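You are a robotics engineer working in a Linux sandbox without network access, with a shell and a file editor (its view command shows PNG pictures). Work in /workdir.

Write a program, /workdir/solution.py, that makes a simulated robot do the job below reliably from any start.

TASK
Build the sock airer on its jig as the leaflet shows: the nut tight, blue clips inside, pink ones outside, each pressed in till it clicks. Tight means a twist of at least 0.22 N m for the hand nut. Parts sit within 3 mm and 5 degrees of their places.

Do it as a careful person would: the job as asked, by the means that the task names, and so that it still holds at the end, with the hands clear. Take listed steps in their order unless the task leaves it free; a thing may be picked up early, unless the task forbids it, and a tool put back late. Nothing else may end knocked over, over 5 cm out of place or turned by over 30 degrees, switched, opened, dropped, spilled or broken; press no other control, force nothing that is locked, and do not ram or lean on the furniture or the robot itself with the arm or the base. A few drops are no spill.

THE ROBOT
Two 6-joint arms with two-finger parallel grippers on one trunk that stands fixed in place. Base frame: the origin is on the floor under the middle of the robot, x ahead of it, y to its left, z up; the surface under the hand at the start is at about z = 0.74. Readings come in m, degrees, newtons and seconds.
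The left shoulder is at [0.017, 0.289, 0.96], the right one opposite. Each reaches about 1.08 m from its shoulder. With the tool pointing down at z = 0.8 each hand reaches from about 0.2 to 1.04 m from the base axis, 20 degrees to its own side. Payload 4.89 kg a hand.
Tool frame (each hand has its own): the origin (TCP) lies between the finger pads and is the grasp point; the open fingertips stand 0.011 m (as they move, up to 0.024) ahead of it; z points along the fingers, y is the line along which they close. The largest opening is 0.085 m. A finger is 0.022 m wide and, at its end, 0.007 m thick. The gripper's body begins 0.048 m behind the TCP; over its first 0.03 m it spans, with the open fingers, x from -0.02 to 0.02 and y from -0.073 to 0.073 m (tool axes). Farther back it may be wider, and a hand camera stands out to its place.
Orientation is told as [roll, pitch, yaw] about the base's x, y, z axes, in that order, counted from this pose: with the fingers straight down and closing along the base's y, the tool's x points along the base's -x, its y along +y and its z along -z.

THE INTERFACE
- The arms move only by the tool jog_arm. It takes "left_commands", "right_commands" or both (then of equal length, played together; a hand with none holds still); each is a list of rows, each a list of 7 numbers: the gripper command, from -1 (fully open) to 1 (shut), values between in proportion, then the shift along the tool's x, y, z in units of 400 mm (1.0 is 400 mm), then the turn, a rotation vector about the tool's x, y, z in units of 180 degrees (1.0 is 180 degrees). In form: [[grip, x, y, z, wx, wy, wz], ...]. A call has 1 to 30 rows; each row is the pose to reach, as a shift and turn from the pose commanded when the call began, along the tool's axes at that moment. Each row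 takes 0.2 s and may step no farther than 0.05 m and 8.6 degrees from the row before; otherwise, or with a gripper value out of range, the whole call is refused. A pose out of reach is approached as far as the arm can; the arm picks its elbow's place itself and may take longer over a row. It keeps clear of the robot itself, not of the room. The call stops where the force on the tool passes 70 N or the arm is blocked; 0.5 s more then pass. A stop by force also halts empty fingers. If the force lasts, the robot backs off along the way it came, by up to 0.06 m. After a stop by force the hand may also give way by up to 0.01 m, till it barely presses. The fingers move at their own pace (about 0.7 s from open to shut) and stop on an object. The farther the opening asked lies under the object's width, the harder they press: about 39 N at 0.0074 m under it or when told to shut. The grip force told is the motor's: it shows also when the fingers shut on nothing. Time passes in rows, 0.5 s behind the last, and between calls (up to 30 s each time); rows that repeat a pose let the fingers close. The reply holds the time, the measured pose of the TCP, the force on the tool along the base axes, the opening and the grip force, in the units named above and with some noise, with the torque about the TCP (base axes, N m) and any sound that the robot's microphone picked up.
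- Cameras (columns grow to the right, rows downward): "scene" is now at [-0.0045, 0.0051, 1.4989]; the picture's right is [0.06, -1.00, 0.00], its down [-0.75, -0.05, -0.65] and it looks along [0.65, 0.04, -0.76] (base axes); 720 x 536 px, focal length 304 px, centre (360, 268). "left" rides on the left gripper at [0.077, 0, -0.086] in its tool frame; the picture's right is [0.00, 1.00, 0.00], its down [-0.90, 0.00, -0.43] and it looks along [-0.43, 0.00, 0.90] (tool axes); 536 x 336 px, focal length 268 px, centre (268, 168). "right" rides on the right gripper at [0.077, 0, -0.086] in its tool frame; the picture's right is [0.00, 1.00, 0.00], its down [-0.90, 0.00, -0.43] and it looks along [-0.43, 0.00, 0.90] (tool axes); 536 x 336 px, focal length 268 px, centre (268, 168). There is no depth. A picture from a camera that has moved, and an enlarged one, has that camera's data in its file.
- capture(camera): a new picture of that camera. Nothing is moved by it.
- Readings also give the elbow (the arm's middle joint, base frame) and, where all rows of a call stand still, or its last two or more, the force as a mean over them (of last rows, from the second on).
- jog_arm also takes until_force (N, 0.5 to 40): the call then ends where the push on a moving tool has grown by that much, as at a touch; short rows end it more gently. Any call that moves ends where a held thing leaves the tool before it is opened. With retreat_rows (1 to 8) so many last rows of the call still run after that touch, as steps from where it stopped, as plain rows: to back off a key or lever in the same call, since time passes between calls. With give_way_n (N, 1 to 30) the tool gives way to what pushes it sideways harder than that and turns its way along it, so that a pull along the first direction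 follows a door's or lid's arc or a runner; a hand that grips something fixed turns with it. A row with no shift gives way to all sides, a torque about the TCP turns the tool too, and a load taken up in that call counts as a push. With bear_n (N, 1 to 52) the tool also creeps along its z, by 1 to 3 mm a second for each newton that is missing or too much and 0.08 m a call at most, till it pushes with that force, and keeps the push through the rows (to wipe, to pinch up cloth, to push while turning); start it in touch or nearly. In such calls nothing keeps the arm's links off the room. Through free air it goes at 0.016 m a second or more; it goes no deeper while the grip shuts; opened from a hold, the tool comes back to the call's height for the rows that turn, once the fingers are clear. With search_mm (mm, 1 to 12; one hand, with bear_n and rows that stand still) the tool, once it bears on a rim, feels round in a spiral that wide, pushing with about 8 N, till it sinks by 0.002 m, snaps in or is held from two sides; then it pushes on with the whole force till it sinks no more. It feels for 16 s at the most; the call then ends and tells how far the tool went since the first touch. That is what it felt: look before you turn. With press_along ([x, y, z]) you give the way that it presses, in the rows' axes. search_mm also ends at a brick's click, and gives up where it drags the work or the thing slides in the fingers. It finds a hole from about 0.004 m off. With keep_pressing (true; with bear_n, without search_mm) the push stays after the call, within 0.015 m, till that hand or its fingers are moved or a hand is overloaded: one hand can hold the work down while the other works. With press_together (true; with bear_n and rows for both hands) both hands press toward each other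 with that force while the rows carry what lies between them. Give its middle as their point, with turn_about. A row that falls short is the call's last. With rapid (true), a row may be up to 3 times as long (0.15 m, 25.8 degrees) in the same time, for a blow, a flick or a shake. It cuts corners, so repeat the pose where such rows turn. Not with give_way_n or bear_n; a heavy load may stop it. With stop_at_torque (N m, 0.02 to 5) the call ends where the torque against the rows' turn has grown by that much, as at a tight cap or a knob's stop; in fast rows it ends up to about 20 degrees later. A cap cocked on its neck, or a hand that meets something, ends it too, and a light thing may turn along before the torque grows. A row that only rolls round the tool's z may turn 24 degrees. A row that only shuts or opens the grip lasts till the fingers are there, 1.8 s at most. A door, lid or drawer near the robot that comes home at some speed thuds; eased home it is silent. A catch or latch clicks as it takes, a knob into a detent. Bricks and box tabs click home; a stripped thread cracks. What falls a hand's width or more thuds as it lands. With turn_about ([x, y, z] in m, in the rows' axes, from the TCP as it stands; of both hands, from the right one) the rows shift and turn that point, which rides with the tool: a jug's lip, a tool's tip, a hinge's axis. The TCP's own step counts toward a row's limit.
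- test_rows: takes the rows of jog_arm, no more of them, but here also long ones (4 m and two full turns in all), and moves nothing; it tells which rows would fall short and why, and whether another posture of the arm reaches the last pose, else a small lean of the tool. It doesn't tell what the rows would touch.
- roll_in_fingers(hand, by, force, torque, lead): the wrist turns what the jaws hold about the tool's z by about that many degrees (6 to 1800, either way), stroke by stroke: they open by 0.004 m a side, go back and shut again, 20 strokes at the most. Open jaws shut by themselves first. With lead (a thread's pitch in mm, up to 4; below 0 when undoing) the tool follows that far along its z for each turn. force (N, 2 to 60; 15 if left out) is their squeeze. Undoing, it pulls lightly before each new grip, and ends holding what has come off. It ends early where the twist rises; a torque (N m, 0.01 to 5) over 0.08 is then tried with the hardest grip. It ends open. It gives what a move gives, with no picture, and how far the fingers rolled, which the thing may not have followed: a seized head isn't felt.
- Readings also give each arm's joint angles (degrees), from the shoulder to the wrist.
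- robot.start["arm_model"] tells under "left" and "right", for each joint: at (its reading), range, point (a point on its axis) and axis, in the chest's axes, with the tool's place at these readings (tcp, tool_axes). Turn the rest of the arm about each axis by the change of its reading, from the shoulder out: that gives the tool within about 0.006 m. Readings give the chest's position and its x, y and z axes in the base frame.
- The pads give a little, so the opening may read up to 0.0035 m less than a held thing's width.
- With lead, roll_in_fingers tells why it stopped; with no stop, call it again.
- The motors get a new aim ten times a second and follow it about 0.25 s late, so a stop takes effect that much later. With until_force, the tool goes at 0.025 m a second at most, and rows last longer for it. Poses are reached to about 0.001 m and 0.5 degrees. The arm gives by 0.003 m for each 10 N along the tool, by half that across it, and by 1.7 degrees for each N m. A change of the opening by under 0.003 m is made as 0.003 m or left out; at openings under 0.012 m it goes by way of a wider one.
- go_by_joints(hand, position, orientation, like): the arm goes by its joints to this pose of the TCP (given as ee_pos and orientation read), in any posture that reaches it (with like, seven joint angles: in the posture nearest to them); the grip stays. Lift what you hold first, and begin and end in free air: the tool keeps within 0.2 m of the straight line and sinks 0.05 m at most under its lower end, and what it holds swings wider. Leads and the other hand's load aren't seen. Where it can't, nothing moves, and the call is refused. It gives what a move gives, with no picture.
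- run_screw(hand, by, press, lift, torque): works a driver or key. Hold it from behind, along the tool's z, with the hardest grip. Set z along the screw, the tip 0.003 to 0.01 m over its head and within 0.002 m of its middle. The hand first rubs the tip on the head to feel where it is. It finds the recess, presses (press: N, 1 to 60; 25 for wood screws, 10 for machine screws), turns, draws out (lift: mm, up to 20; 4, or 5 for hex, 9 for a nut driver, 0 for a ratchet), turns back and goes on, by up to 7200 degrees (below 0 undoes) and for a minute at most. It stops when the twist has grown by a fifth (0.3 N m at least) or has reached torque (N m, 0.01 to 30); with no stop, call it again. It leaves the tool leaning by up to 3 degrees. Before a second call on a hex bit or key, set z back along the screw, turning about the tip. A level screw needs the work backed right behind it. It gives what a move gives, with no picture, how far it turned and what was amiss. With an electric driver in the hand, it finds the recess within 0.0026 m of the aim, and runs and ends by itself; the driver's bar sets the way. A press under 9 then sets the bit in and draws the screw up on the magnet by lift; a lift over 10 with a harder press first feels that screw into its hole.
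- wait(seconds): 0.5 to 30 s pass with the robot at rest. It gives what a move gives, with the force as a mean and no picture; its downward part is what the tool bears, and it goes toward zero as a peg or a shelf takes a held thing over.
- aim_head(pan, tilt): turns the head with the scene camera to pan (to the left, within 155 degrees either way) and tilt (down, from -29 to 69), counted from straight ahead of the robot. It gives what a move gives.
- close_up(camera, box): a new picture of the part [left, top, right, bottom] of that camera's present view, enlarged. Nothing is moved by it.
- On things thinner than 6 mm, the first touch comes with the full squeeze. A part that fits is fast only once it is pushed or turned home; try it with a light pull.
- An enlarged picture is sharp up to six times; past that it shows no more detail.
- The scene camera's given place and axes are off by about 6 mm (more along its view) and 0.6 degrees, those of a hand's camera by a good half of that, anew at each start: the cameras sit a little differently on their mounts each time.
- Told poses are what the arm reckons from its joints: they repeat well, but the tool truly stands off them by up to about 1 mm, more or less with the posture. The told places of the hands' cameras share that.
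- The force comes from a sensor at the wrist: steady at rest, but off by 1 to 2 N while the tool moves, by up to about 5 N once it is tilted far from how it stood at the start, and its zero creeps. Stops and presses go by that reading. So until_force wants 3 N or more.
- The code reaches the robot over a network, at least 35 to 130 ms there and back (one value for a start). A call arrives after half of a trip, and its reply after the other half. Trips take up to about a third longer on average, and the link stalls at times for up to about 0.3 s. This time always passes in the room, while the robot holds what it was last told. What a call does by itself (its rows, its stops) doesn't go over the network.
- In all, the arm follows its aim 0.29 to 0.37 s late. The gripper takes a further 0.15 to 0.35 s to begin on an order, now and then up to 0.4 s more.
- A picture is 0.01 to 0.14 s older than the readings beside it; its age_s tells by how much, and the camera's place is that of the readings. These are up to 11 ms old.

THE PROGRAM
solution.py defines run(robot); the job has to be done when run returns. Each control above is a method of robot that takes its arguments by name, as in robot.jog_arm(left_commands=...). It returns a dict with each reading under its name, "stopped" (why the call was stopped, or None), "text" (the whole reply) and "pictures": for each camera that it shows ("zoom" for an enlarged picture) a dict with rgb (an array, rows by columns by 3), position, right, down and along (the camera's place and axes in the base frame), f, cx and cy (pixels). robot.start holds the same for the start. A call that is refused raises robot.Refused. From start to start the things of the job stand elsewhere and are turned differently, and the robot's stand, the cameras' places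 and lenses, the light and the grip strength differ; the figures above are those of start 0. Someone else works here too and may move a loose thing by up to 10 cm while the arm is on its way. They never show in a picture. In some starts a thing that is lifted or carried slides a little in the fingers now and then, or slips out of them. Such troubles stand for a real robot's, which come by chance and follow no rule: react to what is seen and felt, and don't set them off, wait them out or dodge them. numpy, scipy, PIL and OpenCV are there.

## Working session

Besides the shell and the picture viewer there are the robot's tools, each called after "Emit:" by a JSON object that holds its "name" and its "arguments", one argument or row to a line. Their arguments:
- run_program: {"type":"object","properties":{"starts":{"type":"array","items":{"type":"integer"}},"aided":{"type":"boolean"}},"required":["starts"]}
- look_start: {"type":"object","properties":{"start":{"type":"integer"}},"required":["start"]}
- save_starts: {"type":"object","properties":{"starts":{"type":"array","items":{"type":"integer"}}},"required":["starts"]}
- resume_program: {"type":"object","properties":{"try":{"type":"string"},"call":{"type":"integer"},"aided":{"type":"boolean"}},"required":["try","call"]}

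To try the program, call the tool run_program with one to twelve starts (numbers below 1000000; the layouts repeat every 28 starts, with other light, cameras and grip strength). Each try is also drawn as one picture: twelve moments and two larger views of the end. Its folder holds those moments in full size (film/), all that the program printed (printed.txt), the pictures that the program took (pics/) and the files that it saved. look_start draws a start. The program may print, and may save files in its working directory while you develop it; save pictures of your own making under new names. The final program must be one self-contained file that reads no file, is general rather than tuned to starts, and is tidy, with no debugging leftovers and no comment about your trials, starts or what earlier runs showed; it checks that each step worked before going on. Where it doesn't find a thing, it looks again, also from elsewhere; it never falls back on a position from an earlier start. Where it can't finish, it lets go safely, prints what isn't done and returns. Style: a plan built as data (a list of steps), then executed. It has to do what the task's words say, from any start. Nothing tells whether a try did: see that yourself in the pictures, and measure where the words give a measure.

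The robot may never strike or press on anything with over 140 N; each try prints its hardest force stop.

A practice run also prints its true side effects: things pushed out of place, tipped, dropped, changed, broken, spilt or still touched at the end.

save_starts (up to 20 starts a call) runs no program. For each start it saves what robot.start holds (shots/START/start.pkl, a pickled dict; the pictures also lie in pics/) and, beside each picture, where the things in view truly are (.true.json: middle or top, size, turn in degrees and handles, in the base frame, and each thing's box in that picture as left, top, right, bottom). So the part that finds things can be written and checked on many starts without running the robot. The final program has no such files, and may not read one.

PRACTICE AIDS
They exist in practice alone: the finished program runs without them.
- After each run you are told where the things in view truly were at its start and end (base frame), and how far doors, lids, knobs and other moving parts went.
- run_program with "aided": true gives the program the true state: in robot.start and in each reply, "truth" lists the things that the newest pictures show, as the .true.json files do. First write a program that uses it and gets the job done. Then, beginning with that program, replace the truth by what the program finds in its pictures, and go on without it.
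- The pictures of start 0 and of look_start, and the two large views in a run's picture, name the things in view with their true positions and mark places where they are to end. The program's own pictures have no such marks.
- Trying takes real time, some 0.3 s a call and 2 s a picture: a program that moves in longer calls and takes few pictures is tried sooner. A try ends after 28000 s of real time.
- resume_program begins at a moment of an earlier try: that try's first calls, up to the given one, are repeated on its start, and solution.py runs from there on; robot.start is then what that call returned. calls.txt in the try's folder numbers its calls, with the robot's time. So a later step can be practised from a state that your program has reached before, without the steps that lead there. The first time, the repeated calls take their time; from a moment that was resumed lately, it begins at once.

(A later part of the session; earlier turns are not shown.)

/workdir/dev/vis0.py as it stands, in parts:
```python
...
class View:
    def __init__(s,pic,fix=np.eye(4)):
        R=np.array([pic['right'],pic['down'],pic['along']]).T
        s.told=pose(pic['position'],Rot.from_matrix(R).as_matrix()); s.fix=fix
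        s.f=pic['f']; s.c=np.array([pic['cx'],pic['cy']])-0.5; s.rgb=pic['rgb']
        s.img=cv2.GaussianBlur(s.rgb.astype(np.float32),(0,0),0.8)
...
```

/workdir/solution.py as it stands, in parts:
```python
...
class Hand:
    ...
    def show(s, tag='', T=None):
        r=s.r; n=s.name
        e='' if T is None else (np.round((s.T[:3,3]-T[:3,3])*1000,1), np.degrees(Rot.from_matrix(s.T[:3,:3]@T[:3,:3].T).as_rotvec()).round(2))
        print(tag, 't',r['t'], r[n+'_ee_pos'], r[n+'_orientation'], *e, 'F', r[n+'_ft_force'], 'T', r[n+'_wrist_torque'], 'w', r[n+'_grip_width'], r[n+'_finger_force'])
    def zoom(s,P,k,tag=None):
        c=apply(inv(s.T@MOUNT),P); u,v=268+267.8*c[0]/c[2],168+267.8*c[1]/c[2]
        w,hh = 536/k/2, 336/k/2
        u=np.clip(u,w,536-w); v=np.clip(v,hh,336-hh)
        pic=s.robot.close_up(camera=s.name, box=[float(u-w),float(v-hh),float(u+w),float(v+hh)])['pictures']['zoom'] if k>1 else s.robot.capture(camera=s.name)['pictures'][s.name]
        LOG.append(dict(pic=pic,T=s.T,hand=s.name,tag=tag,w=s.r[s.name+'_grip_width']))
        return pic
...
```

View /workdir/tmp/a.png

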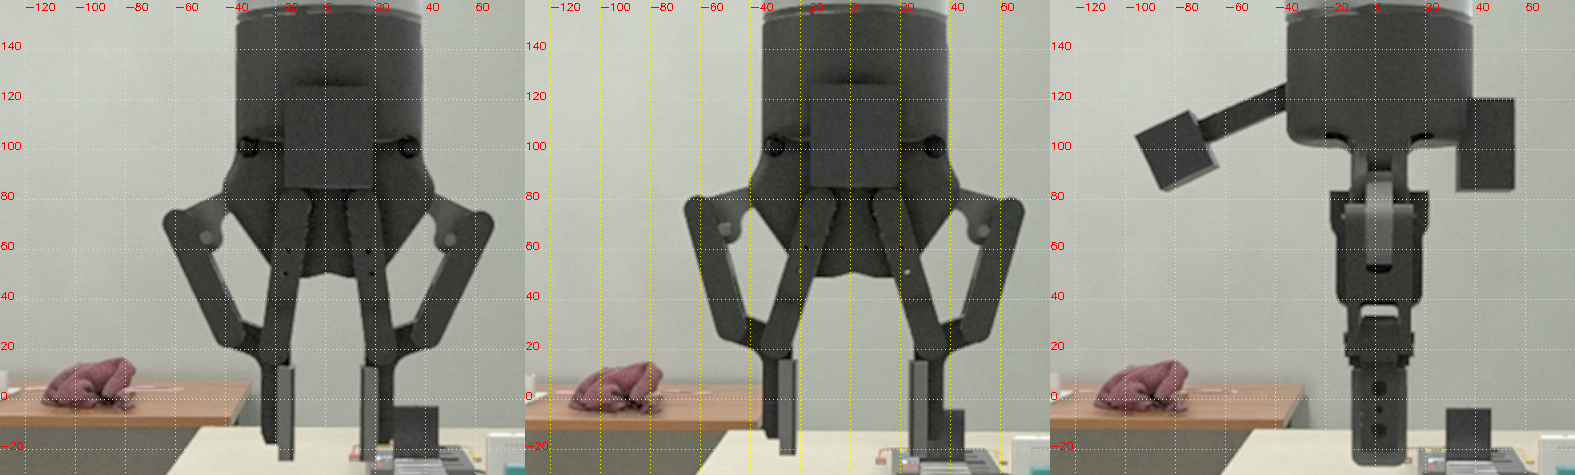

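```bash
cd /workdir; mkdir -p src; cat > src/10_geometry.py <<'EOF'
"""Builds the sock airer on its jig: six arms, the hand nut, six blue and six pink clips.

Each hand camera is calibrated on the hub. Parts are found by colour and measured by fitting
their edges: where they lie, in the fingers, and once more where they were put.
Poses are 4 x 4 matrices, lengths are in metres and angles in degrees.
"""
import itertools

import cv2
import numpy as np
from scipy.optimize import least_squares
from scipy.spatial.transform import Rotation

MM = 0.001
UP = np.array([0.0, 0.0, 1.0])


class Trouble(Exception):
    """Something did not go as planned; the step may be tried again."""


# ---------------------------------------------------------------- poses

def pose(position=(0, 0, 0), axes=np.eye(3)):
    T = np.eye(4)
    T[:3, :3], T[:3, 3] = axes, position
    return T


def turn(axes, degrees):
    return pose(axes=Rotation.from_euler(axes, degrees, degrees=True).as_matrix())


def shift(x=0.0, y=0.0, z=0.0):
    return pose((x, y, z))


def raised(T, height):
    return shift(z=height) @ T


def inv(T):
    return pose(-T[:3, :3].T @ T[:3, 3], T[:3, :3].T)


def apply(T, points):
    return np.asarray(points) @ T[:3, :3].T + T[:3, 3]


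def nudge(v):
    """The pose for three shifts and a rotation vector."""
    return pose(v[:3], cv2.Rodrigues(np.radians(np.asarray(v[3:6], float)))[0])


def twist(T):
    """The inverse of nudge."""
    return np.r_[T[:3, 3], Rotation.from_matrix(T[:3, :3]).as_rotvec(degrees=True)]


def apart(A, B):
    """The distance and the angle between two poses."""
    cosine = (np.trace(A[:3, :3].T @ B[:3, :3]) - 1) / 2
    return np.linalg.norm(A[:3, 3] - B[:3, 3]), np.degrees(np.arccos(np.clip(cosine, -1, 1)))


def unit(v):
    return v / np.maximum(np.linalg.norm(v, axis=-1, keepdims=True), 1e-12)


def tilt_of(T):
    return np.degrees(np.arccos(np.clip(T[2, 2], -1, 1)))


def yaw_of(T):
    return np.degrees(np.arctan2(T[1, 0], T[0, 0]))


# ---------------------------------------------------------------- shapes

def polygon(radius, sides, x=0.0):
    angles = np.arange(sides) * 2 * np.pi / sides
    return np.c_[x + radius * np.cos(angles), radius * np.sin(angles)]


def rectangle(x0, x1, y0, y1):
    return np.array([(x0, y0), (x1, y0), (x1, y1), (x0, y1)], float)


def prism(outline, low, high, frame=np.eye(4)):
    """The planes of a convex solid, sides first. The outline runs anticlockwise, in mm."""
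    corners = np.asarray(outline) * MM
    out = unit(np.roll(corners, -1, 0) - corners)[:, ::-1] * (1, -1)
    sides = np.c_[out, np.zeros(len(out)), -(out * corners).sum(1)]
    return np.vstack([sides, (0, 0, 1, -high * MM), (0, 0, -1, low * MM)]) @ inv(frame)


def edge(a, b, face, wall, depth, spacing, frame=np.eye(4)):
    """Samples of a straight edge given in mm: point, direction, both normals, the wall's depth.

    An edge is used where it is an outline, or where its wall shows some pixels wide.
    """
    a, b = np.array(a, float), np.array(b, float)
    count = max(1, int(np.linalg.norm(b - a) / spacing))
    points = apply(frame, np.linspace(a, b, count + 2)[1:-1] * MM)
    vectors = unit(np.array([b - a, face, wall], float)) @ frame[:3, :3].T
    return np.c_[points, np.tile(np.r_[vectors.ravel(), depth * MM], (count, 1))]


def rim(outline, z, depth, spacing, frame=np.eye(4)):
    """The edges round a face that looks up; a hole's outline runs clockwise."""
    return np.vstack([edge((*a, z), (*b, z), UP, (b[1] - a[1], a[0] - b[0], 0), depth, spacing, frame)
                      for a, b in zip(outline, np.roll(outline, -1, 0))])


def hidden(points, eye, solids, inset=0.0):
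    """Which points a solid hides from the eye."""
    result = np.zeros(len(points), bool)
    for planes in solids:
        start = points @ planes[:, :3].T + planes[:, 3] + inset
        rate = (eye - points) @ planes[:, :3].T + 1e-15
        crossing = -start / rate
        enter = np.where(rate < 0, crossing, 0).max(1).clip(0)
        result |= enter < np.where(rate > 0, crossing, 1).min(1).clip(None, 1)
    return result


def clearance(balls, solids):
    """The least gap between balls (centre, radius) and solids."""
    least = np.inf
    for planes in solids:
        outside = balls[:, :3] @ planes[:, :3].T + planes[:, 3]
        side, cap = outside[:, :-2].max(1), outside[:, -2:].max(1)
        gap = np.where((side > 0) & (cap > 0), np.hypot(side, cap), np.maximum(side, cap))
        least = min(least, (gap - balls[:, 3]).min())
    return least


def balls_at(T, balls):
    return np.c_[apply(T, balls[:, :3]), balls[:, 3]]


class Shape:
    """A rigid thing: edges to look for, solids that hide and obstruct, and balls that fill it."""

    def __init__(self, name, edges, solids, balls=(), key=(0, 0, 0), width=0, opening=0, symmetry=360):
        self.name, self.edges, self.solids = name, np.vstack(edges), solids
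        self.balls = np.array(balls, float).reshape(-1, 4) * MM
        self.key = np.array(key) * MM                       # the point that has to meet its seat
        self.width, self.opening = width * MM, opening * MM  # of the fingers, on it and round it
        self.symmetry = symmetry                            # the least turn that leaves it the same

    def solids_at(self, T):
        back = inv(T)
        return [planes @ back for planes in self.solids]


DEEP = 1e6
OVER = turn("x", 180)

# The jig with the hub. Origin: on the hub's axis, at the level where the arms lie; x through a pin.
JIG_HEIGHT, PIN_RADIUS, PIN_HEIGHT, STUD_HEIGHT = 78 * MM, 26 * MM, 11 * MM, 26.3 * MM
WEDGE = np.array([(22.22, -2.32), (40.35, -13.13), (40.35, 13.13), (22.22, 2.32)])
SLOTS = [turn("z", 60 * k) for k in range(6)]
JIG = Shape(
    "jig",
    [rim(WEDGE, 9, DEEP, 2.5, slot @ turn("z", 30)) for slot in SLOTS]
    + [rim(polygon(3.07, 10, 26), 10.25, DEEP, 9, slot) for slot in SLOTS]
    + [rim(polygon(68.05, 80)[::-1], 0, 6, 9)],
    [prism(WEDGE, 0, 9, slot @ turn("z", 30)) for slot in SLOTS]
    + [prism(polygon(4.5, 8), 0, 26.3), prism(polygon(145, 24), -6, 0), prism(polygon(155, 24), -78, -6)])

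# An arm. Origin: the middle of its ribbed face; x from the pin's hole toward the outer end.
ARM_HEIGHT = 12 * MM
PIN_HOLE, CLIP_HOLES = -55 * MM, {"blue": -3 * MM, "pink": 51 * MM}
ARM_FACES = (np.eye(4), shift(z=-ARM_HEIGHT) @ OVER)
ARM = Shape(
    "arm",
    [rim(rectangle(-63, 63, -8, 8), 0, 12, 2.5, face) for face in ARM_FACES]
    + [rim(polygon(radius, 20, x)[::-1], 0, DEEP, 9, face)
       for face in ARM_FACES for x, radius in ((-55, 3.47), (-3, 2.92), (51, 2.92))],
    [prism(rectangle(-63, 63, -8, 8), -12, 0),
     prism(rectangle(-35, -15, -3, 3), 0, 2.5), prism(rectangle(9, 39, -3, 3), 0, 2.5)],
    [(x, y, -6, 6.5) for x in range(-57, 58, 19) for y in (-3, 3)],
    key=(-55, 0, -12), width=16, opening=28)

# The hand nut. Origin: the middle of the knob's top; y across two of its twelve flats.
NUT_HEIGHT, NUT_PITCH = 24 * MM, 1.25
NUT = Shape(
    "nut",
    [rim(polygon(17.05, 12), 0, 20, 2, turn("z", 15)), rim(polygon(4.24, 30)[::-1], 0, DEEP, 9),
     rim(polygon(38.1, 60), -20, 4, 9), rim(polygon(38.1, 60), 24, 4, 9, OVER)],
    [prism(polygon(17.05, 12), -20, 0, turn("z", 15)), prism(polygon(38.1, 20), -24, -20)],
    [(x, y, -22, 3) for x, y in polygon(36, 16)] + [(0, 0, -11, 13)],
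    key=(0, 0, -24), width=32.8, opening=48, symmetry=30)

# A clip. Origin: the middle of its jaws' end; the stud points along -z, y is across its flat sides.
CLIP_HEIGHT, CLIP_STUD = 55 * MM, 8 * MM
CLIP_SIDES = [turn("z", yaw) @ turn("x", 90) for yaw in (0, 180)]
CLIP_JAWS = np.array([(6.7, -22), (5.6, -4.5), (4.2, 0), (-4.2, 0), (-5.6, -4.5), (-6.7, -22)])
CLIP_LEGS = np.array([(10.6, -47), (6.7, -22), (-6.7, -22), (-10.6, -47)])


def clip_edges(side):
    profile = [(10.6, -47), (6.7, -22), (5.6, -4.5), (4.2, 0)]
    long = [edge((*a, z), (*b, z), (0, 0, z), (b[1] - a[1], a[0] - b[0], 0), 0, 1.0, side)
            for a, b in zip(profile, profile[1:]) for z in (-6, 6)]
    return np.vstack(long + [edge((10.6, -47, -5), (10.6, -47, 5), (25, 3.9, 0), (0, -1, 0), 0, 0.6, side),
                             edge((4.2, 0, -5), (4.2, 0, 5), (0, 1, 0), (4.5, 1.4, 0), 0, 0.6, side)])


CLIP = Shape(
    "clip",
    [clip_edges(side) for side in CLIP_SIDES],
    [prism(CLIP_JAWS, -6, 6, CLIP_SIDES[0]), prism(CLIP_LEGS, -6, 6, CLIP_SIDES[0]),
     prism(polygon(6.5, 12), -55, -51), prism(polygon(2.5, 8), -63, -47)],
    [(0, 0, -7, 8), (0, 0, -23, 9), (0, 0, -41, 12), (0, 0, -53, 7), (0, 0, -60, 3)],
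    key=(0, 0, -63), width=12, opening=26, symmetry=180)

# The board in which the clips stand. Origin: the middle of its top.
BOARD_HEIGHT = 15 * MM
BOARD = prism(rectangle(-72, 72, -90, 90), -15, 0)
BOARD_HOLES = np.array([(x, y, 0) for x in (-52, 0, 52) for y in (-69, -23, 23, 69)]) * MM


EOF
cat > src/20_vision.py <<'EOF'
# ---------------------------------------------------------------- pictures

COLOURS = {  # tests on log(red / green) and log(blue / green), with the table's grey at zero
    "green": lambda a, b: (a < -0.22) & (b < 0.02 + 0.2 * a),
    "blue": lambda a, b: (a < -0.25) & (b > 0.17),
    "pink": lambda a, b: (a > 0.28) & (b > -0.13),
    "yellow": lambda a, b: (a > -0.05) & (b < -0.42 - 1.2 * np.maximum(a, 0.1)),
    "wood": lambda a, b: (a > 0.1) & (b < -0.2) & (b > -0.42 - 1.2 * a),
    None: lambda a, b: np.ones(a.shape, bool),
}


def chroma(rgb):
    logs = np.log(rgb + 4.0)
    return np.stack([logs[..., 0] - logs[..., 1], logs[..., 2] - logs[..., 1]], -1)


def grey_of(picture):
    """The camera's colour cast, from the greyish middle of a picture."""
    rgb = cv2.blur(picture["rgb"].astype(np.float32), (5, 5))
    rgb = rgb[len(rgb) // 8:len(rgb) * 2 // 3]
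    tint = chroma(rgb)
    return np.median(tint[(rgb.min(2) > 30) & (np.abs(tint).max(2) < 0.3)], 0)


def lookup(image, pixels):
    pixels = pixels.astype(np.float32)
    return cv2.remap(image, pixels[..., 0], pixels[..., 1], cv2.INTER_LINEAR)


class View:
    """A picture, the pose of its camera and the solids that may stand in its way."""

    def __init__(self, picture, grey, camera=None, blockers=()):
        axes = np.array([picture["right"], picture["down"], picture["along"]]).T
        self.told = pose(picture["position"], Rotation.from_matrix(axes).as_matrix())
        self.camera = self.told if camera is None else camera
        self.f, self.centre = picture["f"], np.array([picture["cx"], picture["cy"]]) - 0.5
        self.image = cv2.GaussianBlur(picture["rgb"].astype(np.float32), (0, 0), 0.8)
        self.grey, self.blockers = grey, list(blockers)

    def project(self, points, camera=None):
        local = apply(inv(self.camera if camera is None else camera), points)
        return self.centre + self.f * local[..., :2] / np.maximum(local[..., 2:], 1e-3)

    def on_level(self, pixels, z):
        """Where the rays through these pixels meet the level z."""
        rays = np.c_[(pixels - self.centre) / self.f, np.ones(len(pixels))] @ self.camera[:3, :3].T
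        return self.camera[:3, 3] + rays * (z - self.camera[2, 3]) / np.minimum(rays[:, 2:], -1e-3)

    def within(self, pixels, margin=5):
        return ((pixels > margin) & (pixels < np.array(self.image.shape[1::-1]) - margin - 1)).all(-1)

    def scale(self, points):
        """Pixels to the metre at these points."""
        return self.f / np.maximum(apply(inv(self.camera), points)[..., 2], 1e-3)

    def has_colour(self, rgb, colour):
        tint = chroma(rgb) - self.grey
        return COLOURS[colour](tint[..., 0], tint[..., 1]) & (rgb.max(-1) > 18)

    def mask(self, colour):
        return self.has_colour(self.image, colour).astype(np.float32)

    def shows(self, points):
        return self.within(self.project(points)) & ~hidden(points, self.camera[:3, 3], self.blockers)

    def edges(self, shape, T):
        """The shape's edge samples that this view shows: points, directions, ways out, creases."""
        E, eye = shape.edges, apply(inv(T), self.camera[:3, 3])
        sight = unit(eye - E[:, :3])
        face, wall = (E[:, 6:9] * sight).sum(1), (E[:, 9:12] * sight).sum(1)
        world = apply(T, E[:, :3])
        wide = wall * E[:, 12] * self.scale(world) > 4
        keep = np.where(wall > 0, wide | (face <= 0) & (E[:, 12] == 0), face > 0)
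        keep &= self.shows(world) & ~hidden(E[:, :3], eye, shape.solids, 0.3 * MM)
        out = np.where(face[:, None] > 0, E[:, 9:12], E[:, 6:9])
        crease = (face > 0) & (wall > 0) & (E[:, 6:9] @ T[2, :3] > 0.7)
        return E[keep, :3], E[keep, 3:6], out[keep], crease[keep]

    def normals(self, T, points, along, out):
        """Pixels and outward picture normals of edge samples."""
        pixels, ahead, beyond = self.project(apply(T, [points, points + along * 1e-4, points + out * 1e-4]))
        normals = unit(ahead - pixels)[:, ::-1] * (1, -1)
        return pixels, normals * np.sign(((beyond - pixels) * normals).sum(1))[:, None]

    def best_of(self, shape, colour, poses, slack):
        """Of many like poses, the one whose edges lie within slack of the strongest contrasts."""
        points, along, out, _ = self.edges(shape, poses[len(poses) // 2])
        if len(points) < 8:
            return poses[len(poses) // 2]
        reach = max(2.0, slack * self.scale(poses[0][:3, 3]))
        pixels, normals = np.array([self.normals(T, points, along, out) for T in poses]).swapaxes(0, 1)
        inner, outer = (lookup(self.image, pixels + normals * side) for side in (-reach, reach))
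        contrast = np.linalg.norm(inner - outer, axis=2) / (np.linalg.norm(inner, axis=2) + 20)
        score = contrast.clip(0, 0.3) * self.has_colour(inner, colour) * self.within(pixels, reach)
        return poses[score.sum(1).argmax()]

    def match(self, shape, colour, T, slack):
        """Picture edges near the shape's: model points, pixels, normals, and how many were sought."""
        points, along, out, crease = self.edges(shape, T)
        if not len(points):
            return points, np.zeros((0, 2)), np.zeros((0, 2)), 0
        pixels, normals = self.normals(T, points, along, out)
        reach = max(3, int(slack * self.scale(apply(T, points)).mean()))
        steps = np.arange(-reach - 3, reach + 4)
        line = pixels[:, None] + normals[:, None] * steps[:, None]
        beside = normals[:, None, ::-1] * (1, -1)
        profile = np.mean([lookup(self.image, line + beside * k) for k in (-1.5, 0, 1.5)], 0)
        change = profile[:, 3:-1] - profile[:, 1:-3]
        slope = np.linalg.norm(change, axis=2)
        before, peak, after = slope[:, :-2], slope[:, 1:-1], slope[:, 2:]
        valid = (peak > before) & (peak >= after) & (peak > 5) & self.within(line[:, 3:-3], 3)
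        valid &= self.has_colour(profile[:, :-6], colour) & ~(crease[:, None] & (change[:, 1:-1].sum(2) > 0))
        score = valid * peak * np.exp(-(steps[3:-3] / reach) ** 2)
        found = np.flatnonzero(score.max(1) > 0)
        at = found, score.argmax(1)[found]
        offset = steps[3:-3][at[1]] + 0.5 * (before[at] - after[at]) / (before[at] - 2 * peak[at] + after[at])
        return points[found], pixels[found] + normals[found] * offset[:, None], normals[found], len(points)

    def misses(self, matches, T, camera=None):
        """How far, in pixels, matched edges lie from those of the shape at T."""
        points, pixels, normals, _ = matches
        return ((self.project(apply(T, points), camera) - pixels) * normals).sum(1)

    def fit(self, shape, colour, T, play, slack=2.5 * MM, anchor=None):
        """The pose near T that fits the picture, and the share of its edges that were seen.

        play tells how far each of the six coordinates may be expected to lie from the anchor.
        """
        anchor = T if anchor is None else anchor
        play = np.asarray(play) * (MM, MM, MM, 1, 1, 1)
        x = twist(inv(anchor) @ T) / play
        for share in (1, 0.7, 0.4, 0.25, 0.15, 0.1):
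            matches = self.match(shape, colour, T, slack * share)
            if len(matches[0]) < 12:
                return T, 0.0
            soft = max(0.7, 0.3 * slack * share * self.scale(T[:3, 3]))
            x = least_squares(lambda v: np.r_[softened(self.misses(matches, anchor @ nudge(v * play)), soft), v],
                              x, method="lm", diff_step=None, max_nfev=60).x
            T = anchor @ nudge(x * play)
        limit = max(1.2, 0.25 * MM * self.scale(T[:3, 3]))
        return T, (np.abs(self.misses(matches, T)) < limit).sum() / matches[3]

    def plan(self, colour, z):
        """The colour's mask laid on the level z, as a map of the table."""
        grid = np.dstack([*MAP, np.full(MAP[0].shape, z)])
        return lookup(self.mask(colour), self.project(grid))


CELL = 2 * MM
MAP = np.meshgrid(np.arange(0.2, 1.3, CELL), np.arange(-0.8, 0.9, CELL))


def on_map(cells):
    return np.array([MAP[0][0, 0], MAP[1][0, 0]]) + np.asarray(cells) * CELL


def softened(misses, soft):
    """Residuals whose squares make a Cauchy loss, so that stray edges count little."""
    return np.sign(misses) * soft * np.sqrt(np.log1p((misses / soft) ** 2))


def spread(T, xs=(0,), ys=(0,), zs=(0,), pitches=(0,), yaws=(0,)):
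    """A grid of poses round T, in mm and degrees along its own axes."""
    return [T @ nudge((x * MM, y * MM, z * MM, 0, pitch, yaw))
            for x, y, z, pitch, yaw in itertools.product(xs, ys, zs, pitches, yaws)]


def span(reach, step):
    return np.arange(-reach, reach + step / 2, step)


def spot_jig(view, z):
    """The middle of the wooden disc with the pale hub in it, or None."""
    radius = np.hypot(*np.meshgrid(span(0.15, CELL), span(0.15, CELL)))
    ring, hub = (radius > 0.048) & (radius < 0.13), radius < 0.04
    score = cv2.filter2D(view.plan("wood", z), -1, (ring / ring.sum() - hub / hub.sum()).astype(np.float32))
    _, best, _, cell = cv2.minMaxLoc(score)
    return np.r_[on_map(cell), z] if best > 0.45 else None


def spot_leaflet(view, table):
    """A solid round the upright leaflet, from its lower edge in the head's picture, or None."""
    light = view.image.mean(2)
    paper = cv2.morphologyEx(light, cv2.MORPH_CLOSE, np.ones((9, 9)))
    rows, columns = np.indices(light.shape)
    ground = view.on_level(np.c_[columns.ravel(), rows.ravel()], table).reshape(*light.shape, 3)
    near = (np.abs(ground[..., 0] - 0.65) < 0.2) & (np.abs(ground[..., 1] - 0.15) < 0.35)
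    bright = 1.2 * np.median(light[near])
    ink = (paper > bright) & (light < 0.75 * paper) & (ground[..., 0] > 0.6) & (ground[..., 0] < 2.0)
    patches = cv2.morphologyEx(ink.astype(np.uint8), cv2.MORPH_CLOSE, np.ones((17, 17)))
    count, labels = cv2.connectedComponents(cv2.morphologyEx(patches, cv2.MORPH_OPEN, np.ones((13, 13))))
    drawn = [(ink & (labels == k) & (view.mask("green") > 0)).sum() for k in range(1, count)]
    if not drawn or max(drawn) < 20:
        return None
    rows, columns = np.nonzero(labels == 1 + np.argmax(drawn))
    across = np.arange(*np.percentile(columns, (10, 90)))
    lines = np.array([np.c_[across, row + slope * (across - across.mean())]
                      for row in np.arange(rows.mean(), rows.max() + 45) for slope in span(0.4, 0.02)])
    fall = lookup(paper, lines - (0, 2)) - lookup(paper, lines + (0, 2))
    ends = view.on_level(lines[np.median(fall, 1).argmax()][[0, -1]], table)
    along = unit(ends[1] - ends[0])
    frame = pose(ends.mean(0), np.c_[along, np.cross(UP, along), UP])
    return prism(rectangle(-220, 220, -10, 150), 0, 290, frame)


EOF
cat > src/30_hand.py <<'EOF'
# ---------------------------------------------------------------- the robot

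DOWNWARD = turn("y", 180)
CAMERA_MOUNT = pose((0.077, 0, -0.086)) @ turn("y", -25.49) @ turn("z", 90)
GAZE = np.array([-0.225, 0, 0.974])  # a line of sight, in the tool's axes, that is clear of the fingers
FULL_OPENING, FINGERTIP = 0.085, 0.0245
ROLL_LIMIT = 171
POSE_STEP, TURN_STEP = 1 * MM, 0.5   # the arm takes its aim in these steps


class Hand:
    """One arm with its gripper and camera."""

    def __init__(self, robot, name):
        self.robot, self.name, self.reading = robot, name, robot.start
        self.opening, self.load, self.hold = FULL_OPENING, None, None
        self.mount, self.grey = CAMERA_MOUNT, grey_of(robot.start["pictures"][name])
        model = robot.start["arm_model"][name]
        point, axis, tcp = np.array(model["point"]), np.array(model["axis"]), np.array(model["tcp"])
        self.shoulder = point[0] + robot.start["chest position"]
        self.upper_arm = np.linalg.norm(np.cross(point[3] - point[1], axis[1]))
        self.forearm = np.linalg.norm(np.cross(point[4] - point[3], axis[1]))
        self.tool_length = abs((tcp - point[5]) @ axis[6])
        self.wrist_length = abs((tcp - point[5]) @ axis[5])
        self.offset = (point[5] - point[0]) @ axis[1]
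        self.rest = pose((0.36, 0.6 * np.sign(self.shoulder[1]), 1.08)) @ DOWNWARD

    def read(self, what):
        return self.reading[f"{self.name}_{what}"]

    @property
    def pose(self):
        return pose(self.read("ee_pos")) @ turn("xyz", self.read("orientation")) @ DOWNWARD

    @property
    def force(self):
        return np.array(self.read("ft_force"))

    # Kinematics

    def wrist(self, position, pointing):
        """The wrist's two centres, the axis between them and the normal of the arm's plane."""
        outer = position - self.tool_length * pointing
        x, y, _ = outer - self.shoulder
        heading = np.arctan2(y, x) - np.arcsin(np.clip(self.offset / np.hypot(x, y), -1, 1))
        normal = np.array([-np.sin(heading), np.cos(heading), 0])
        axis = unit(np.cross(pointing, normal))
        return outer, outer - self.wrist_length * axis, axis, normal

    def roll(self, T):
        axis = self.wrist(T[:3, 3], T[:3, 2])[2]
        return np.degrees(np.arctan2(-T[:3, 1] @ axis, -T[:3, 0] @ axis))

    def posed(self, position, pointing, roll):
        axis = self.wrist(position, pointing)[2]
        return pose(position, np.c_[-axis, np.cross(axis, pointing), pointing]) @ nudge((0, 0, 0, 0, 0, -roll))

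    def spare_reach(self, T):
        _, inner, _, normal = self.wrist(T[:3, 3], T[:3, 2])
        length = np.linalg.norm(inner - self.offset * normal - self.shoulder)
        return min(self.upper_arm + self.forearm - 8 * MM - length, length - 0.2)

    def reaches(self, T, spare=0.0):
        return self.spare_reach(T) >= spare and abs(self.roll(T)) < ROLL_LIMIT - 500 * spare

    def body(self, T, width):
        """Balls that fill the fingers, the gripper, its camera and the wrist."""
        half = width / MM / 2
        side = [(x, half + 3.5, 18.5, 6) for x in (-5, 5)] + [(x, half + 7, z, 7.5) for x in (-5, 5) for z in (10, -4)]
        side += [(0, half + 17, -27, 15), (0, half + 26, -44, 16), (0, 0.4 * half + 44, -68, 19), (0, 25, -92, 22)]
        middle = [(0, 0, -70, 23), (83, 0, -99, 21), (55, 0, -114, 14), (-43, 0, -101, 26)]
        middle += [(0, 0, z, 45) for z in (-128, -165, -205)]
        balls = np.array(side + [(x, -y, z, r) for x, y, z, r in side] + middle) * MM
        outer, inner, _, normal = self.wrist(T[:3, 3], T[:3, 2])
        joints = [outer, inner] + [inner - k * self.offset * normal for k in (0.5, 1, 1.3)]
        return np.vstack([balls_at(T, balls), np.c_[joints, np.full(5, 0.065)]])

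    def line(self, start, goal, step):
        """Poses from start to goal, with the wrist rolling the way that its range allows."""
        rolls = self.roll(start), self.roll(goal)
        count = max(1, int(np.ceil(apart(start, goal)[0] / step)), int(abs(rolls[1] - rolls[0]) / 8))
        while True:
            path = [self.posed(start[:3, 3] * (1 - k) + goal[:3, 3] * k, unit(start[:3, 2] * (1 - k) + goal[:3, 2] * k),
                               rolls[0] * (1 - k) + rolls[1] * k) for k in np.linspace(0, 1, count + 1)]
            widest = max(apart(a, b)[1] for a, b in zip(path, path[1:]))
            if widest < 7.8 or count > 200:
                return path[1:]
            count = int(count * widest / 7.8) + 1

    # Motion

    def play(self, path, **options):
        """Runs through the poses; returns why the arm stopped early, or None."""
        grip = float(np.clip(1 - 2 * self.opening / FULL_OPENING, -1, 1))
        for first in range(0, len(path), 30):
            here = inv(self.pose)
            rows = [[grip, *(twist(here @ T) / (0.4, 0.4, 0.4, 180, 180, 180)).tolist()] for T in path[first:first + 30]]
            try:
                self.reading = self.robot.jog_arm(**{f"{self.name}_commands": rows}, **options)
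            except self.robot.Refused as refusal:
                raise Trouble(f"a move was refused: {refusal}")
            if self.reading["stopped"]:
                return self.reading["stopped"]
        return None

    def follow(self, path):
        stopped = self.play(path)
        distance, angle = apart(self.pose, path[-1])
        if stopped or distance > 0.012 or angle > 3:
            raise Trouble(f"the {self.name} hand did not get where it was sent: {stopped}")

    def move(self, goal, step=0.02):
        if not self.reaches(goal, -4 * MM):
            raise Trouble(f"a pose is out of the {self.name} hand's reach")
        self.follow(self.line(self.pose, goal, step))

    def settle(self, goal, key=(0, 0, 0)):
        """Brings the key point (in the tool's axes) as near to its place as the arm's steps allow."""
        target = apply(goal, key)
        for _ in range(4):
            here = self.pose
            nearest = np.round(twist(goal @ inv(here))[3:] / TURN_STEP)
            options = []
            for extra in itertools.product((0, -1, 1), repeat=3):
                T = pose(here[:3, 3], nudge(np.r_[0, 0, 0, (nearest + extra) * TURN_STEP])[:3, :3] @ here[:3, :3])
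                options.append(pose(np.round((target - apply(T, key)) / POSE_STEP) * POSE_STEP) @ T)

            def cost(T):
                return np.linalg.norm((apply(T, key) - target) * (1, 1, 0.3)) + 0.5 * MM * apart(T, goal)[1] ** 2

            best = min(options, key=cost)
            if cost(here) < cost(best) + 0.2 * MM:
                return
            self.move(best)

    def feel(self, way, force, step=2 * MM):
        """Shifts the tool until it meets this force; returns whether it did."""
        count = max(1, int(np.ceil(np.linalg.norm(way) / step)))
        path = [pose(np.asarray(way) * k) @ self.pose for k in np.linspace(0, 1, min(count, 30) + 1)[1:]]
        return self.play(path, until_force=force) is not None

    def grip(self, opening):
        if opening != self.opening:
            self.opening = opening
            self.play([self.pose] * 2)

    def pause(self):
        self.reading = self.robot.wait(seconds=0.5)

    # Sight

    def blockers(self, T, with_load=True):
        """Solids for the fingers, the palm and what they hold."""
        half = self.read("grip_width") / MM / 2
        tip = 25.5 - 13 * (half / 42.5) ** 3
        solids = [prism(rectangle(-21, 21, -70, 70), -90, -47, T)]
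        for side in (T, T @ turn("z", 180)):
            solids += [prism(rectangle(-12, 12, half + 0.6, half + 15), -20, tip, side),
                       prism(rectangle(-17, 17, min(half + 0.6, 20), half + 45), -50, tip - 39, side)]
        if self.load and with_load:
            solids += self.load.shape.solids_at(T @ self.hold)
        return solids

    def snap(self, points=None, margin=0.008, blockers=(), with_load=True):
        """A new view from the hand's camera, enlarged to these points if any are given."""
        camera = self.pose @ self.mount
        whole = View(self.robot.start["pictures"][self.name], self.grey, camera)
        size = np.array(whole.image.shape[1::-1], float)
        zoom = 1.0
        if points is not None:
            pixels, room = whole.project(points), margin * whole.scale(points)[:, None]
            low, high = (pixels - room).min(0).clip(0, size), (pixels + room).max(0).clip(0, size)
            zoom = min(6.0, (size / np.maximum(high - low, 1)).min())
        if zoom < 1.1:
            picture = self.robot.capture(camera=self.name)["pictures"][self.name]
        else:
            corner = ((low + high - size / zoom) / 2).clip(0, size - size / zoom)
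            box = np.r_[corner, corner + size / zoom].tolist()
            picture = self.robot.close_up(camera=self.name, box=box)["pictures"]["zoom"]
        return View(picture, self.grey, camera, self.blockers(self.pose, with_load) + list(blockers))


EOF
cat > src/40_bench.py <<'EOF'
# ---------------------------------------------------------------- the workplace

TABLE = 0.74
LYING = (20, 20, 0.5, 0.05, 0.05, 10)  # how far a fit may move a thing that lies flat: mm and degrees


class Part:
    """A part, where it was last seen, and whether it is built in."""

    def __init__(self, shape, colour, T):
        self.shape, self.colour, self.pose, self.fitted = shape, colour, T, False

    def __str__(self):
        return f"{self.colour} {self.shape.name}"


class Bench:
    """What is known of the table, and how the hands get about on it."""

    def __init__(self, robot):
        self.robot = robot
        self.hands = [Hand(robot, "left"), Hand(robot, "right")]
        self.table = TABLE
        self.jig = None     # the jig's pose
        self.jig_for = {}   # the same, as each hand measures it
        self.leaflet = self.board = None
        self.parts = []
        self.built = {}     # the part that each finished step put in

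    def solids(self, without=()):
        """Everything that stands on the table, but for these parts and those in a hand."""
        solids = [] if self.jig is None else JIG.solids_at(self.jig)
        if self.leaflet is not None:
            solids.append(self.leaflet)
        if self.board is not None:
            solids.append(BOARD @ inv(self.board))
        return solids + self.part_solids(without)

    def part_solids(self, without=()):
        skipped = [*without, *(hand.load for hand in self.hands)]
        return [solid for part in self.parts if part not in skipped for solid in part.shape.solids_at(part.pose)[:2]]

    def room(self, hand, poses, solids):
        """The least gap that the hand and its load keep in passing these poses."""
        balls = [hand.body(T, hand.read("grip_width")) for T in poses]
        if hand.load:
            balls += [balls_at(T @ hand.hold, hand.load.shape.balls) for T in poses]
        balls = np.vstack(balls)
        return min(clearance(balls, solids), (balls[:, 2] - balls[:, 3]).min() - self.table)

    def way(self, hand, goal):
        """A free path to the goal: straight if possible, else over the things between."""
        start, solids = hand.pose, self.solids()
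        wanted = min(0.02, self.room(hand, [start, goal], solids) - 1.5 * MM)

        def above(T, height):
            T = raised(T, max(0.0, self.table + height - T[2, 3]))
            inward = unit((hand.shoulder - T[:3, 3]) * (1, 1, 0)) * 0.005
            return next((P for P in (pose(inward * k) @ T for k in range(40)) if hand.spare_reach(P) > 0.002), T)

        def corners():
            yield [start, goal]
            for height in (0.12, 0.17, 0.21, 0.25, 0.3, 0.36):
                yield [start, above(start, height), above(goal, height), goal]
            for height in (0.21, 0.25, 0.3, 0.36):
                a, b = above(start, height), above(goal, height)
                back = [pose((hand.shoulder - T[:3, 3]) * (0.25, 0.25, 0)) @ T for T in (a, b)]
                yield [start, a, *back, b, goal]

        best, most = None, min(0.003, wanted - 0.002)
        for stops in corners():
            legs = [(a, b) for a, b in zip(stops, stops[1:]) if not np.allclose(a, b)] or [(start, goal)]
            fine = [T for a, b in legs for T in hand.line(a, b, 0.012)]
            if min(map(hand.spare_reach, fine)) < -4 * MM:
                continue
            room = self.room(hand, fine, solids)
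            if len(stops) == 2 and apart(start, goal)[0] > 0.08 and room < 0.02:
                continue
            if room > most:
                best, most = legs, room
            if room >= wanted:
                break
        if best is None:
            raise Trouble(f"the {hand.name} hand has no free way")
        return [T for a, b in best for T in hand.line(a, b, 0.03 if hand.load else 0.04)]

    def go(self, hand, goal):
        """Takes a hand to a pose in free air, with the other one out of the way."""
        for other in self.hands:
            if other is not hand:
                self.park(other)
        hand.follow(self.way(hand, goal))

    def park(self, hand):
        if apart(hand.pose, hand.rest)[0] > 0.02:
            hand.follow(self.way(hand, hand.rest))

    def viewpoint(self, hand, points, distance, roll=None, pointing=-UP, without=()):
        """The free pose, nearest to this roll and pointing, from which the camera sees the points."""
        middle, solids = points.mean(0), self.solids(without)
        roll = hand.roll(hand.pose) if roll is None else roll
        outward = yaw_of(pose(axes=np.tile(middle - hand.shoulder, (3, 1)).T))
        pointings = [pointing] + [apply(turn("yz", (-tilt, outward + swing)), -UP)
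                                  for tilt in (10, 20, 30, 40, 50) for swing in (0, -40, 40, -80, 80)]
        options = []
        for z, r in itertools.product(pointings, [roll, *span(150, 50)]):
            T = hand.posed(middle, z, r)
            T = pose(middle - apply(T, hand.mount[:3, 3] + GAZE * distance)) @ T
            if hand.reaches(T, 0.005):
                unseen = hidden(points, apply(T, hand.mount[:3, 3]), solids, 2 * MM).mean()
                options.append((100 * np.linalg.norm(z - pointing) + 0.15 * abs(r - roll) + 200 * unseen, T))
        for _, T in sorted(options, key=lambda option: option[0]):
            if self.room(hand, [T], self.solids()) > 0.025:
                return T
        raise Trouble(f"the {hand.name} hand finds no place to look from")

    def head_view(self):
        picture = self.robot.capture(camera="scene")["pictures"]["scene"]
        return View(picture, grey_of({"rgb": picture["rgb"][len(picture["rgb"]) // 3:, 180:-180]}))


def find_jig(bench):
    """Clears the head's view and finds the jig and the leaflet."""
    for hand in bench.hands:
        bench.park(hand)
    for pan, tilt in ((0, 48), (20, 45), (-20, 45), (0, 60)):
        bench.robot.aim_head(pan=pan, tilt=tilt)
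        view = bench.head_view()
        middle = spot_jig(view, bench.table + JIG_HEIGHT)
        if bench.jig is None and middle is not None:
            bench.jig = pose(middle)
        if bench.leaflet is None:
            bench.leaflet = spot_leaflet(view, bench.table)
        if bench.jig is not None and bench.leaflet is not None:
            break
    if bench.jig is None:
        raise Trouble("the jig is not to be seen")


def solve_mount(views, poses):
    """The jig's pose and the camera's error that agree best with several views of the hub."""
    play = np.array([20 * MM] * 3 + [0.2, 0.2, 10] + [5 * MM] * 3 + [0.5] * 3)
    anchor, x = pose(poses[0][:3, 3]) @ turn("z", yaw_of(poses[0])), np.zeros(12)
    matches = [view.match(JIG, None, T, 0.5 * MM) for view, T in zip(views, poses)]

    def misses(v):
        jig, error = anchor @ nudge((v * play)[:6]), nudge((v * play)[6:])
        return np.concatenate([view.misses(m, jig, view.told @ error) for view, m in zip(views, matches)])

    for soft in (20, 3, 1):
        x = least_squares(lambda v: np.r_[softened(misses(v), soft), 5 * v], x, method="lm").x
    return anchor @ nudge((x * play)[:6]), nudge((x * play)[6:]), np.median(np.abs(misses(x)))


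def calibrate(bench, side):
    """Measures the hub from several sides, and with it how the hand's camera sits."""
    hand = next(hand for hand in bench.hands if hand.name == side)
    hand.grip(FULL_OPENING)
    jig, views, poses = bench.jig, [], []
    outward = np.degrees(np.arctan2(*(jig[:3, 3] - hand.shoulder)[1::-1]))
    for roll, tilt, swing in ((0, 20, 0), (-70, 25, 80), (-150, 0, 0), (-70, 25, -60), (70, 25, -80), (150, 0, 0), (70, 25, 60)):
        points = apply(jig, JIG.edges[::5, :3])
        bench.go(hand, bench.viewpoint(hand, points, 0.19, roll, apply(turn("yz", (-tilt, outward + swing)), -UP)))
        view = hand.snap(points, 0.02 if views else 0.05)
        guess = jig
        if not views:
            middle = spot_jig(view, jig[2, 3])
            guess = jig if middle is None else pose(middle, jig[:3, :3])
            guess = view.best_of(JIG, None, spread(guess, span(6, 2), span(6, 2), yaws=span(30, 4)), 2 * MM)
        guess = view.best_of(JIG, None, spread(guess, span(18, 1.5), span(18, 1.5)), 2 * MM)
        T, seen = view.fit(JIG, None, guess, (20, 20, 10, 1, 1, 5), 3 * MM)
        if seen > 0.6:
            jig = jig if views else T
            views.append(view)
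            poses.append(T)
    if len(views) < 5:
        raise Trouble(f"the {side} camera does not make out the hub")
    jig, error, miss = solve_mount(views, poses)
    if miss > 1.0:
        raise Trouble(f"the {side} camera's views of the hub disagree")
    hand.mount = CAMERA_MOUNT @ error
    yaw = yaw_of(jig)
    if bench.jig_for:
        yaw -= 60 * round((yaw - yaw_of(bench.jig)) / 60)
    bench.jig = bench.jig_for[hand] = pose(jig[:3, 3]) @ turn("z", yaw)
    bench.table = np.mean([T[2, 3] for T in bench.jig_for.values()]) - JIG_HEIGHT


EOF
cat > dev/debug.py <<'EOF'


# ---- development hooks
import pickle, time
np.set_printoptions(suppress=True, precision=2, linewidth=200)
DBG = dict(n=0, views=[], fits=[], quiet=False)
_log = open('log.txt', 'w')
def log(*a):
    print(*a, file=_log); _log.flush()
def fmt(T):
    return '[%.1f %.1f %.1f | %.2f %.2f %.2f]' % (*(T[:3, 3] * 1000), *Rotation.from_matrix(T[:3, :3]).as_euler('xyz', degrees=True))
_vinit = View.__init__
def _init(self, picture, *a, **k):
    _vinit(self, picture, *a, **k); self.picture = picture
View.__init__ = _init
_fit = View.fit
def _fit2(self, shape, colour, T, play, *a, **k):
    R, seen = _fit(self, shape, colour, T, play, *a, **k)
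    DBG['n'] += 1
    pts = self.edges(shape, R)[0]
    log('  fit', DBG['n'], shape.name, colour, fmt(R), 'seen %.2f of %d' % (seen, len(pts)), 'f %.0f' % self.f)
    if not any(v is self.picture for v in DBG['views']): DBG['views'].append(self.picture)
    DBG['fits'].append(dict(n=DBG['n'], picture=self.picture, grey=self.grey, camera=self.camera, blockers=self.blockers, shape=shape.name, colour=colour, T=T, play=play, a=a, k=k, R=R, seen=seen))
    return R, seen
View.fit = _fit2
_play = Hand.play
def _play2(self, path, **o):
    r = _play(self, path, **o)
    extra = [l for l in self.reading['text'].split('\n') if not l.startswith(('t:', 'left_', 'right_', 'left j', 'right j', 'chest', 'head'))]
    log('    t%.1f' % self.reading['t'], self.name[0], len(path), o or '', self.read('ee_pos'), self.read('orientation'), 'F', self.read('ft_force'), 'w', self.read('grip_width'), self.read('finger_force'), ' | '.join(extra)[:400].replace("the force on the tool changed by as much as was asked; the commanded pose now lies on the row's line, as far along as the tool got", 'touch'))
    return r
Hand.play = _play2
_solve = solve_mount
def solve_mount(views, poses):
    j, e, m = _solve(views, poses); log('MOUNT jig', fmt(j), 'err', fmt(e), 'miss %.2f' % m, len(views)); return j, e, m
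_tinit = Trouble.__init__
def _t2(self, *a):
    _tinit(self, *a); log('TROUBLE', *a)
Trouble.__init__ = _t2
_run = run
def run(robot):
    t0 = time.time(); c0 = time.process_time()
    try:
        _run(robot)
    finally:
        log('REAL %.0f s, cpu %.0f s' % (time.time() - t0, time.process_time() - c0))
        for p in DBG['views']:
            if 'png' not in p: p['png'] = cv2.imencode('.jpg', p['rgb'][..., ::-1], [cv2.IMWRITE_JPEG_QUALITY, 96, cv2.IMWRITE_JPEG_SAMPLING_FACTOR, cv2.IMWRITE_JPEG_SAMPLING_FACTOR_444])[1]
        slim = {id(p): {k: v for k, v in p.items() if k != 'rgb'} for p in DBG['views']}
        pickle.dump([dict(f, picture=slim[id(f['picture'])], blockers=[b.astype(np.float32) for b in f['blockers']]) for f in DBG['fits']], open('fits.pkl', 'wb'))
EOF
cat > dev/try1.py <<'EOF'
def run(robot):
    b = Bench(robot)
    find_jig(b); log('jig', fmt(b.jig), b.leaflet)
    calibrate(b, 'right')
    h = b.hands[1]
    calibrate(b, 'left')
EOF
cat src/[1-4]*.py dev/try1.py dev/debug.py > solution.py; python3 -c "
import sys,pickle,numpy as np
src=''.join(open(f'src/{n}.py').read() for n in ('10_geometry','20_vision','30_hand','40_bench')); exec(src)
class R: start=pickle.load(open('shots/0/start.pkl','rb'))
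for n in ('left','right'):
    h=Hand(R,n); print(h.shoulder,h.upper_arm,h.forearm,h.tool_length,h.wrist_length,h.offset,h.roll(h.pose),h.spare_reach(h.pose),apart(h.pose,h.posed(h.pose[:3,3],h.pose[:3,2],h.roll(h.pose))),apart(h.pose@CAMERA_MOUNT,View(R.start['pictures'][n],0).told))
"
```

```text
[0.06   0.4198 0.96  ] 0.42495431761126007 0.39194960753989955 0.24197039 0.09998715999999999 -0.13398681999999998 18.05355966129922 0.2114518885875425 (np.float64(0.0), np.float64(0.0)) (np.float64(0.0004998622489620738), np.float64(0.09923067432473136))
[ 0.06   -0.4202  0.96  ] 0.4249935630251752 0.39197915671987543 0.24209675 0.09999894999999992 0.1339588 6.8303531446707675 0.24987146506843005 (np.float64(0.0), np.float64(0.0)) (np.float64(0.0009302350193703337), np.float64(0.11670707462896539))
```

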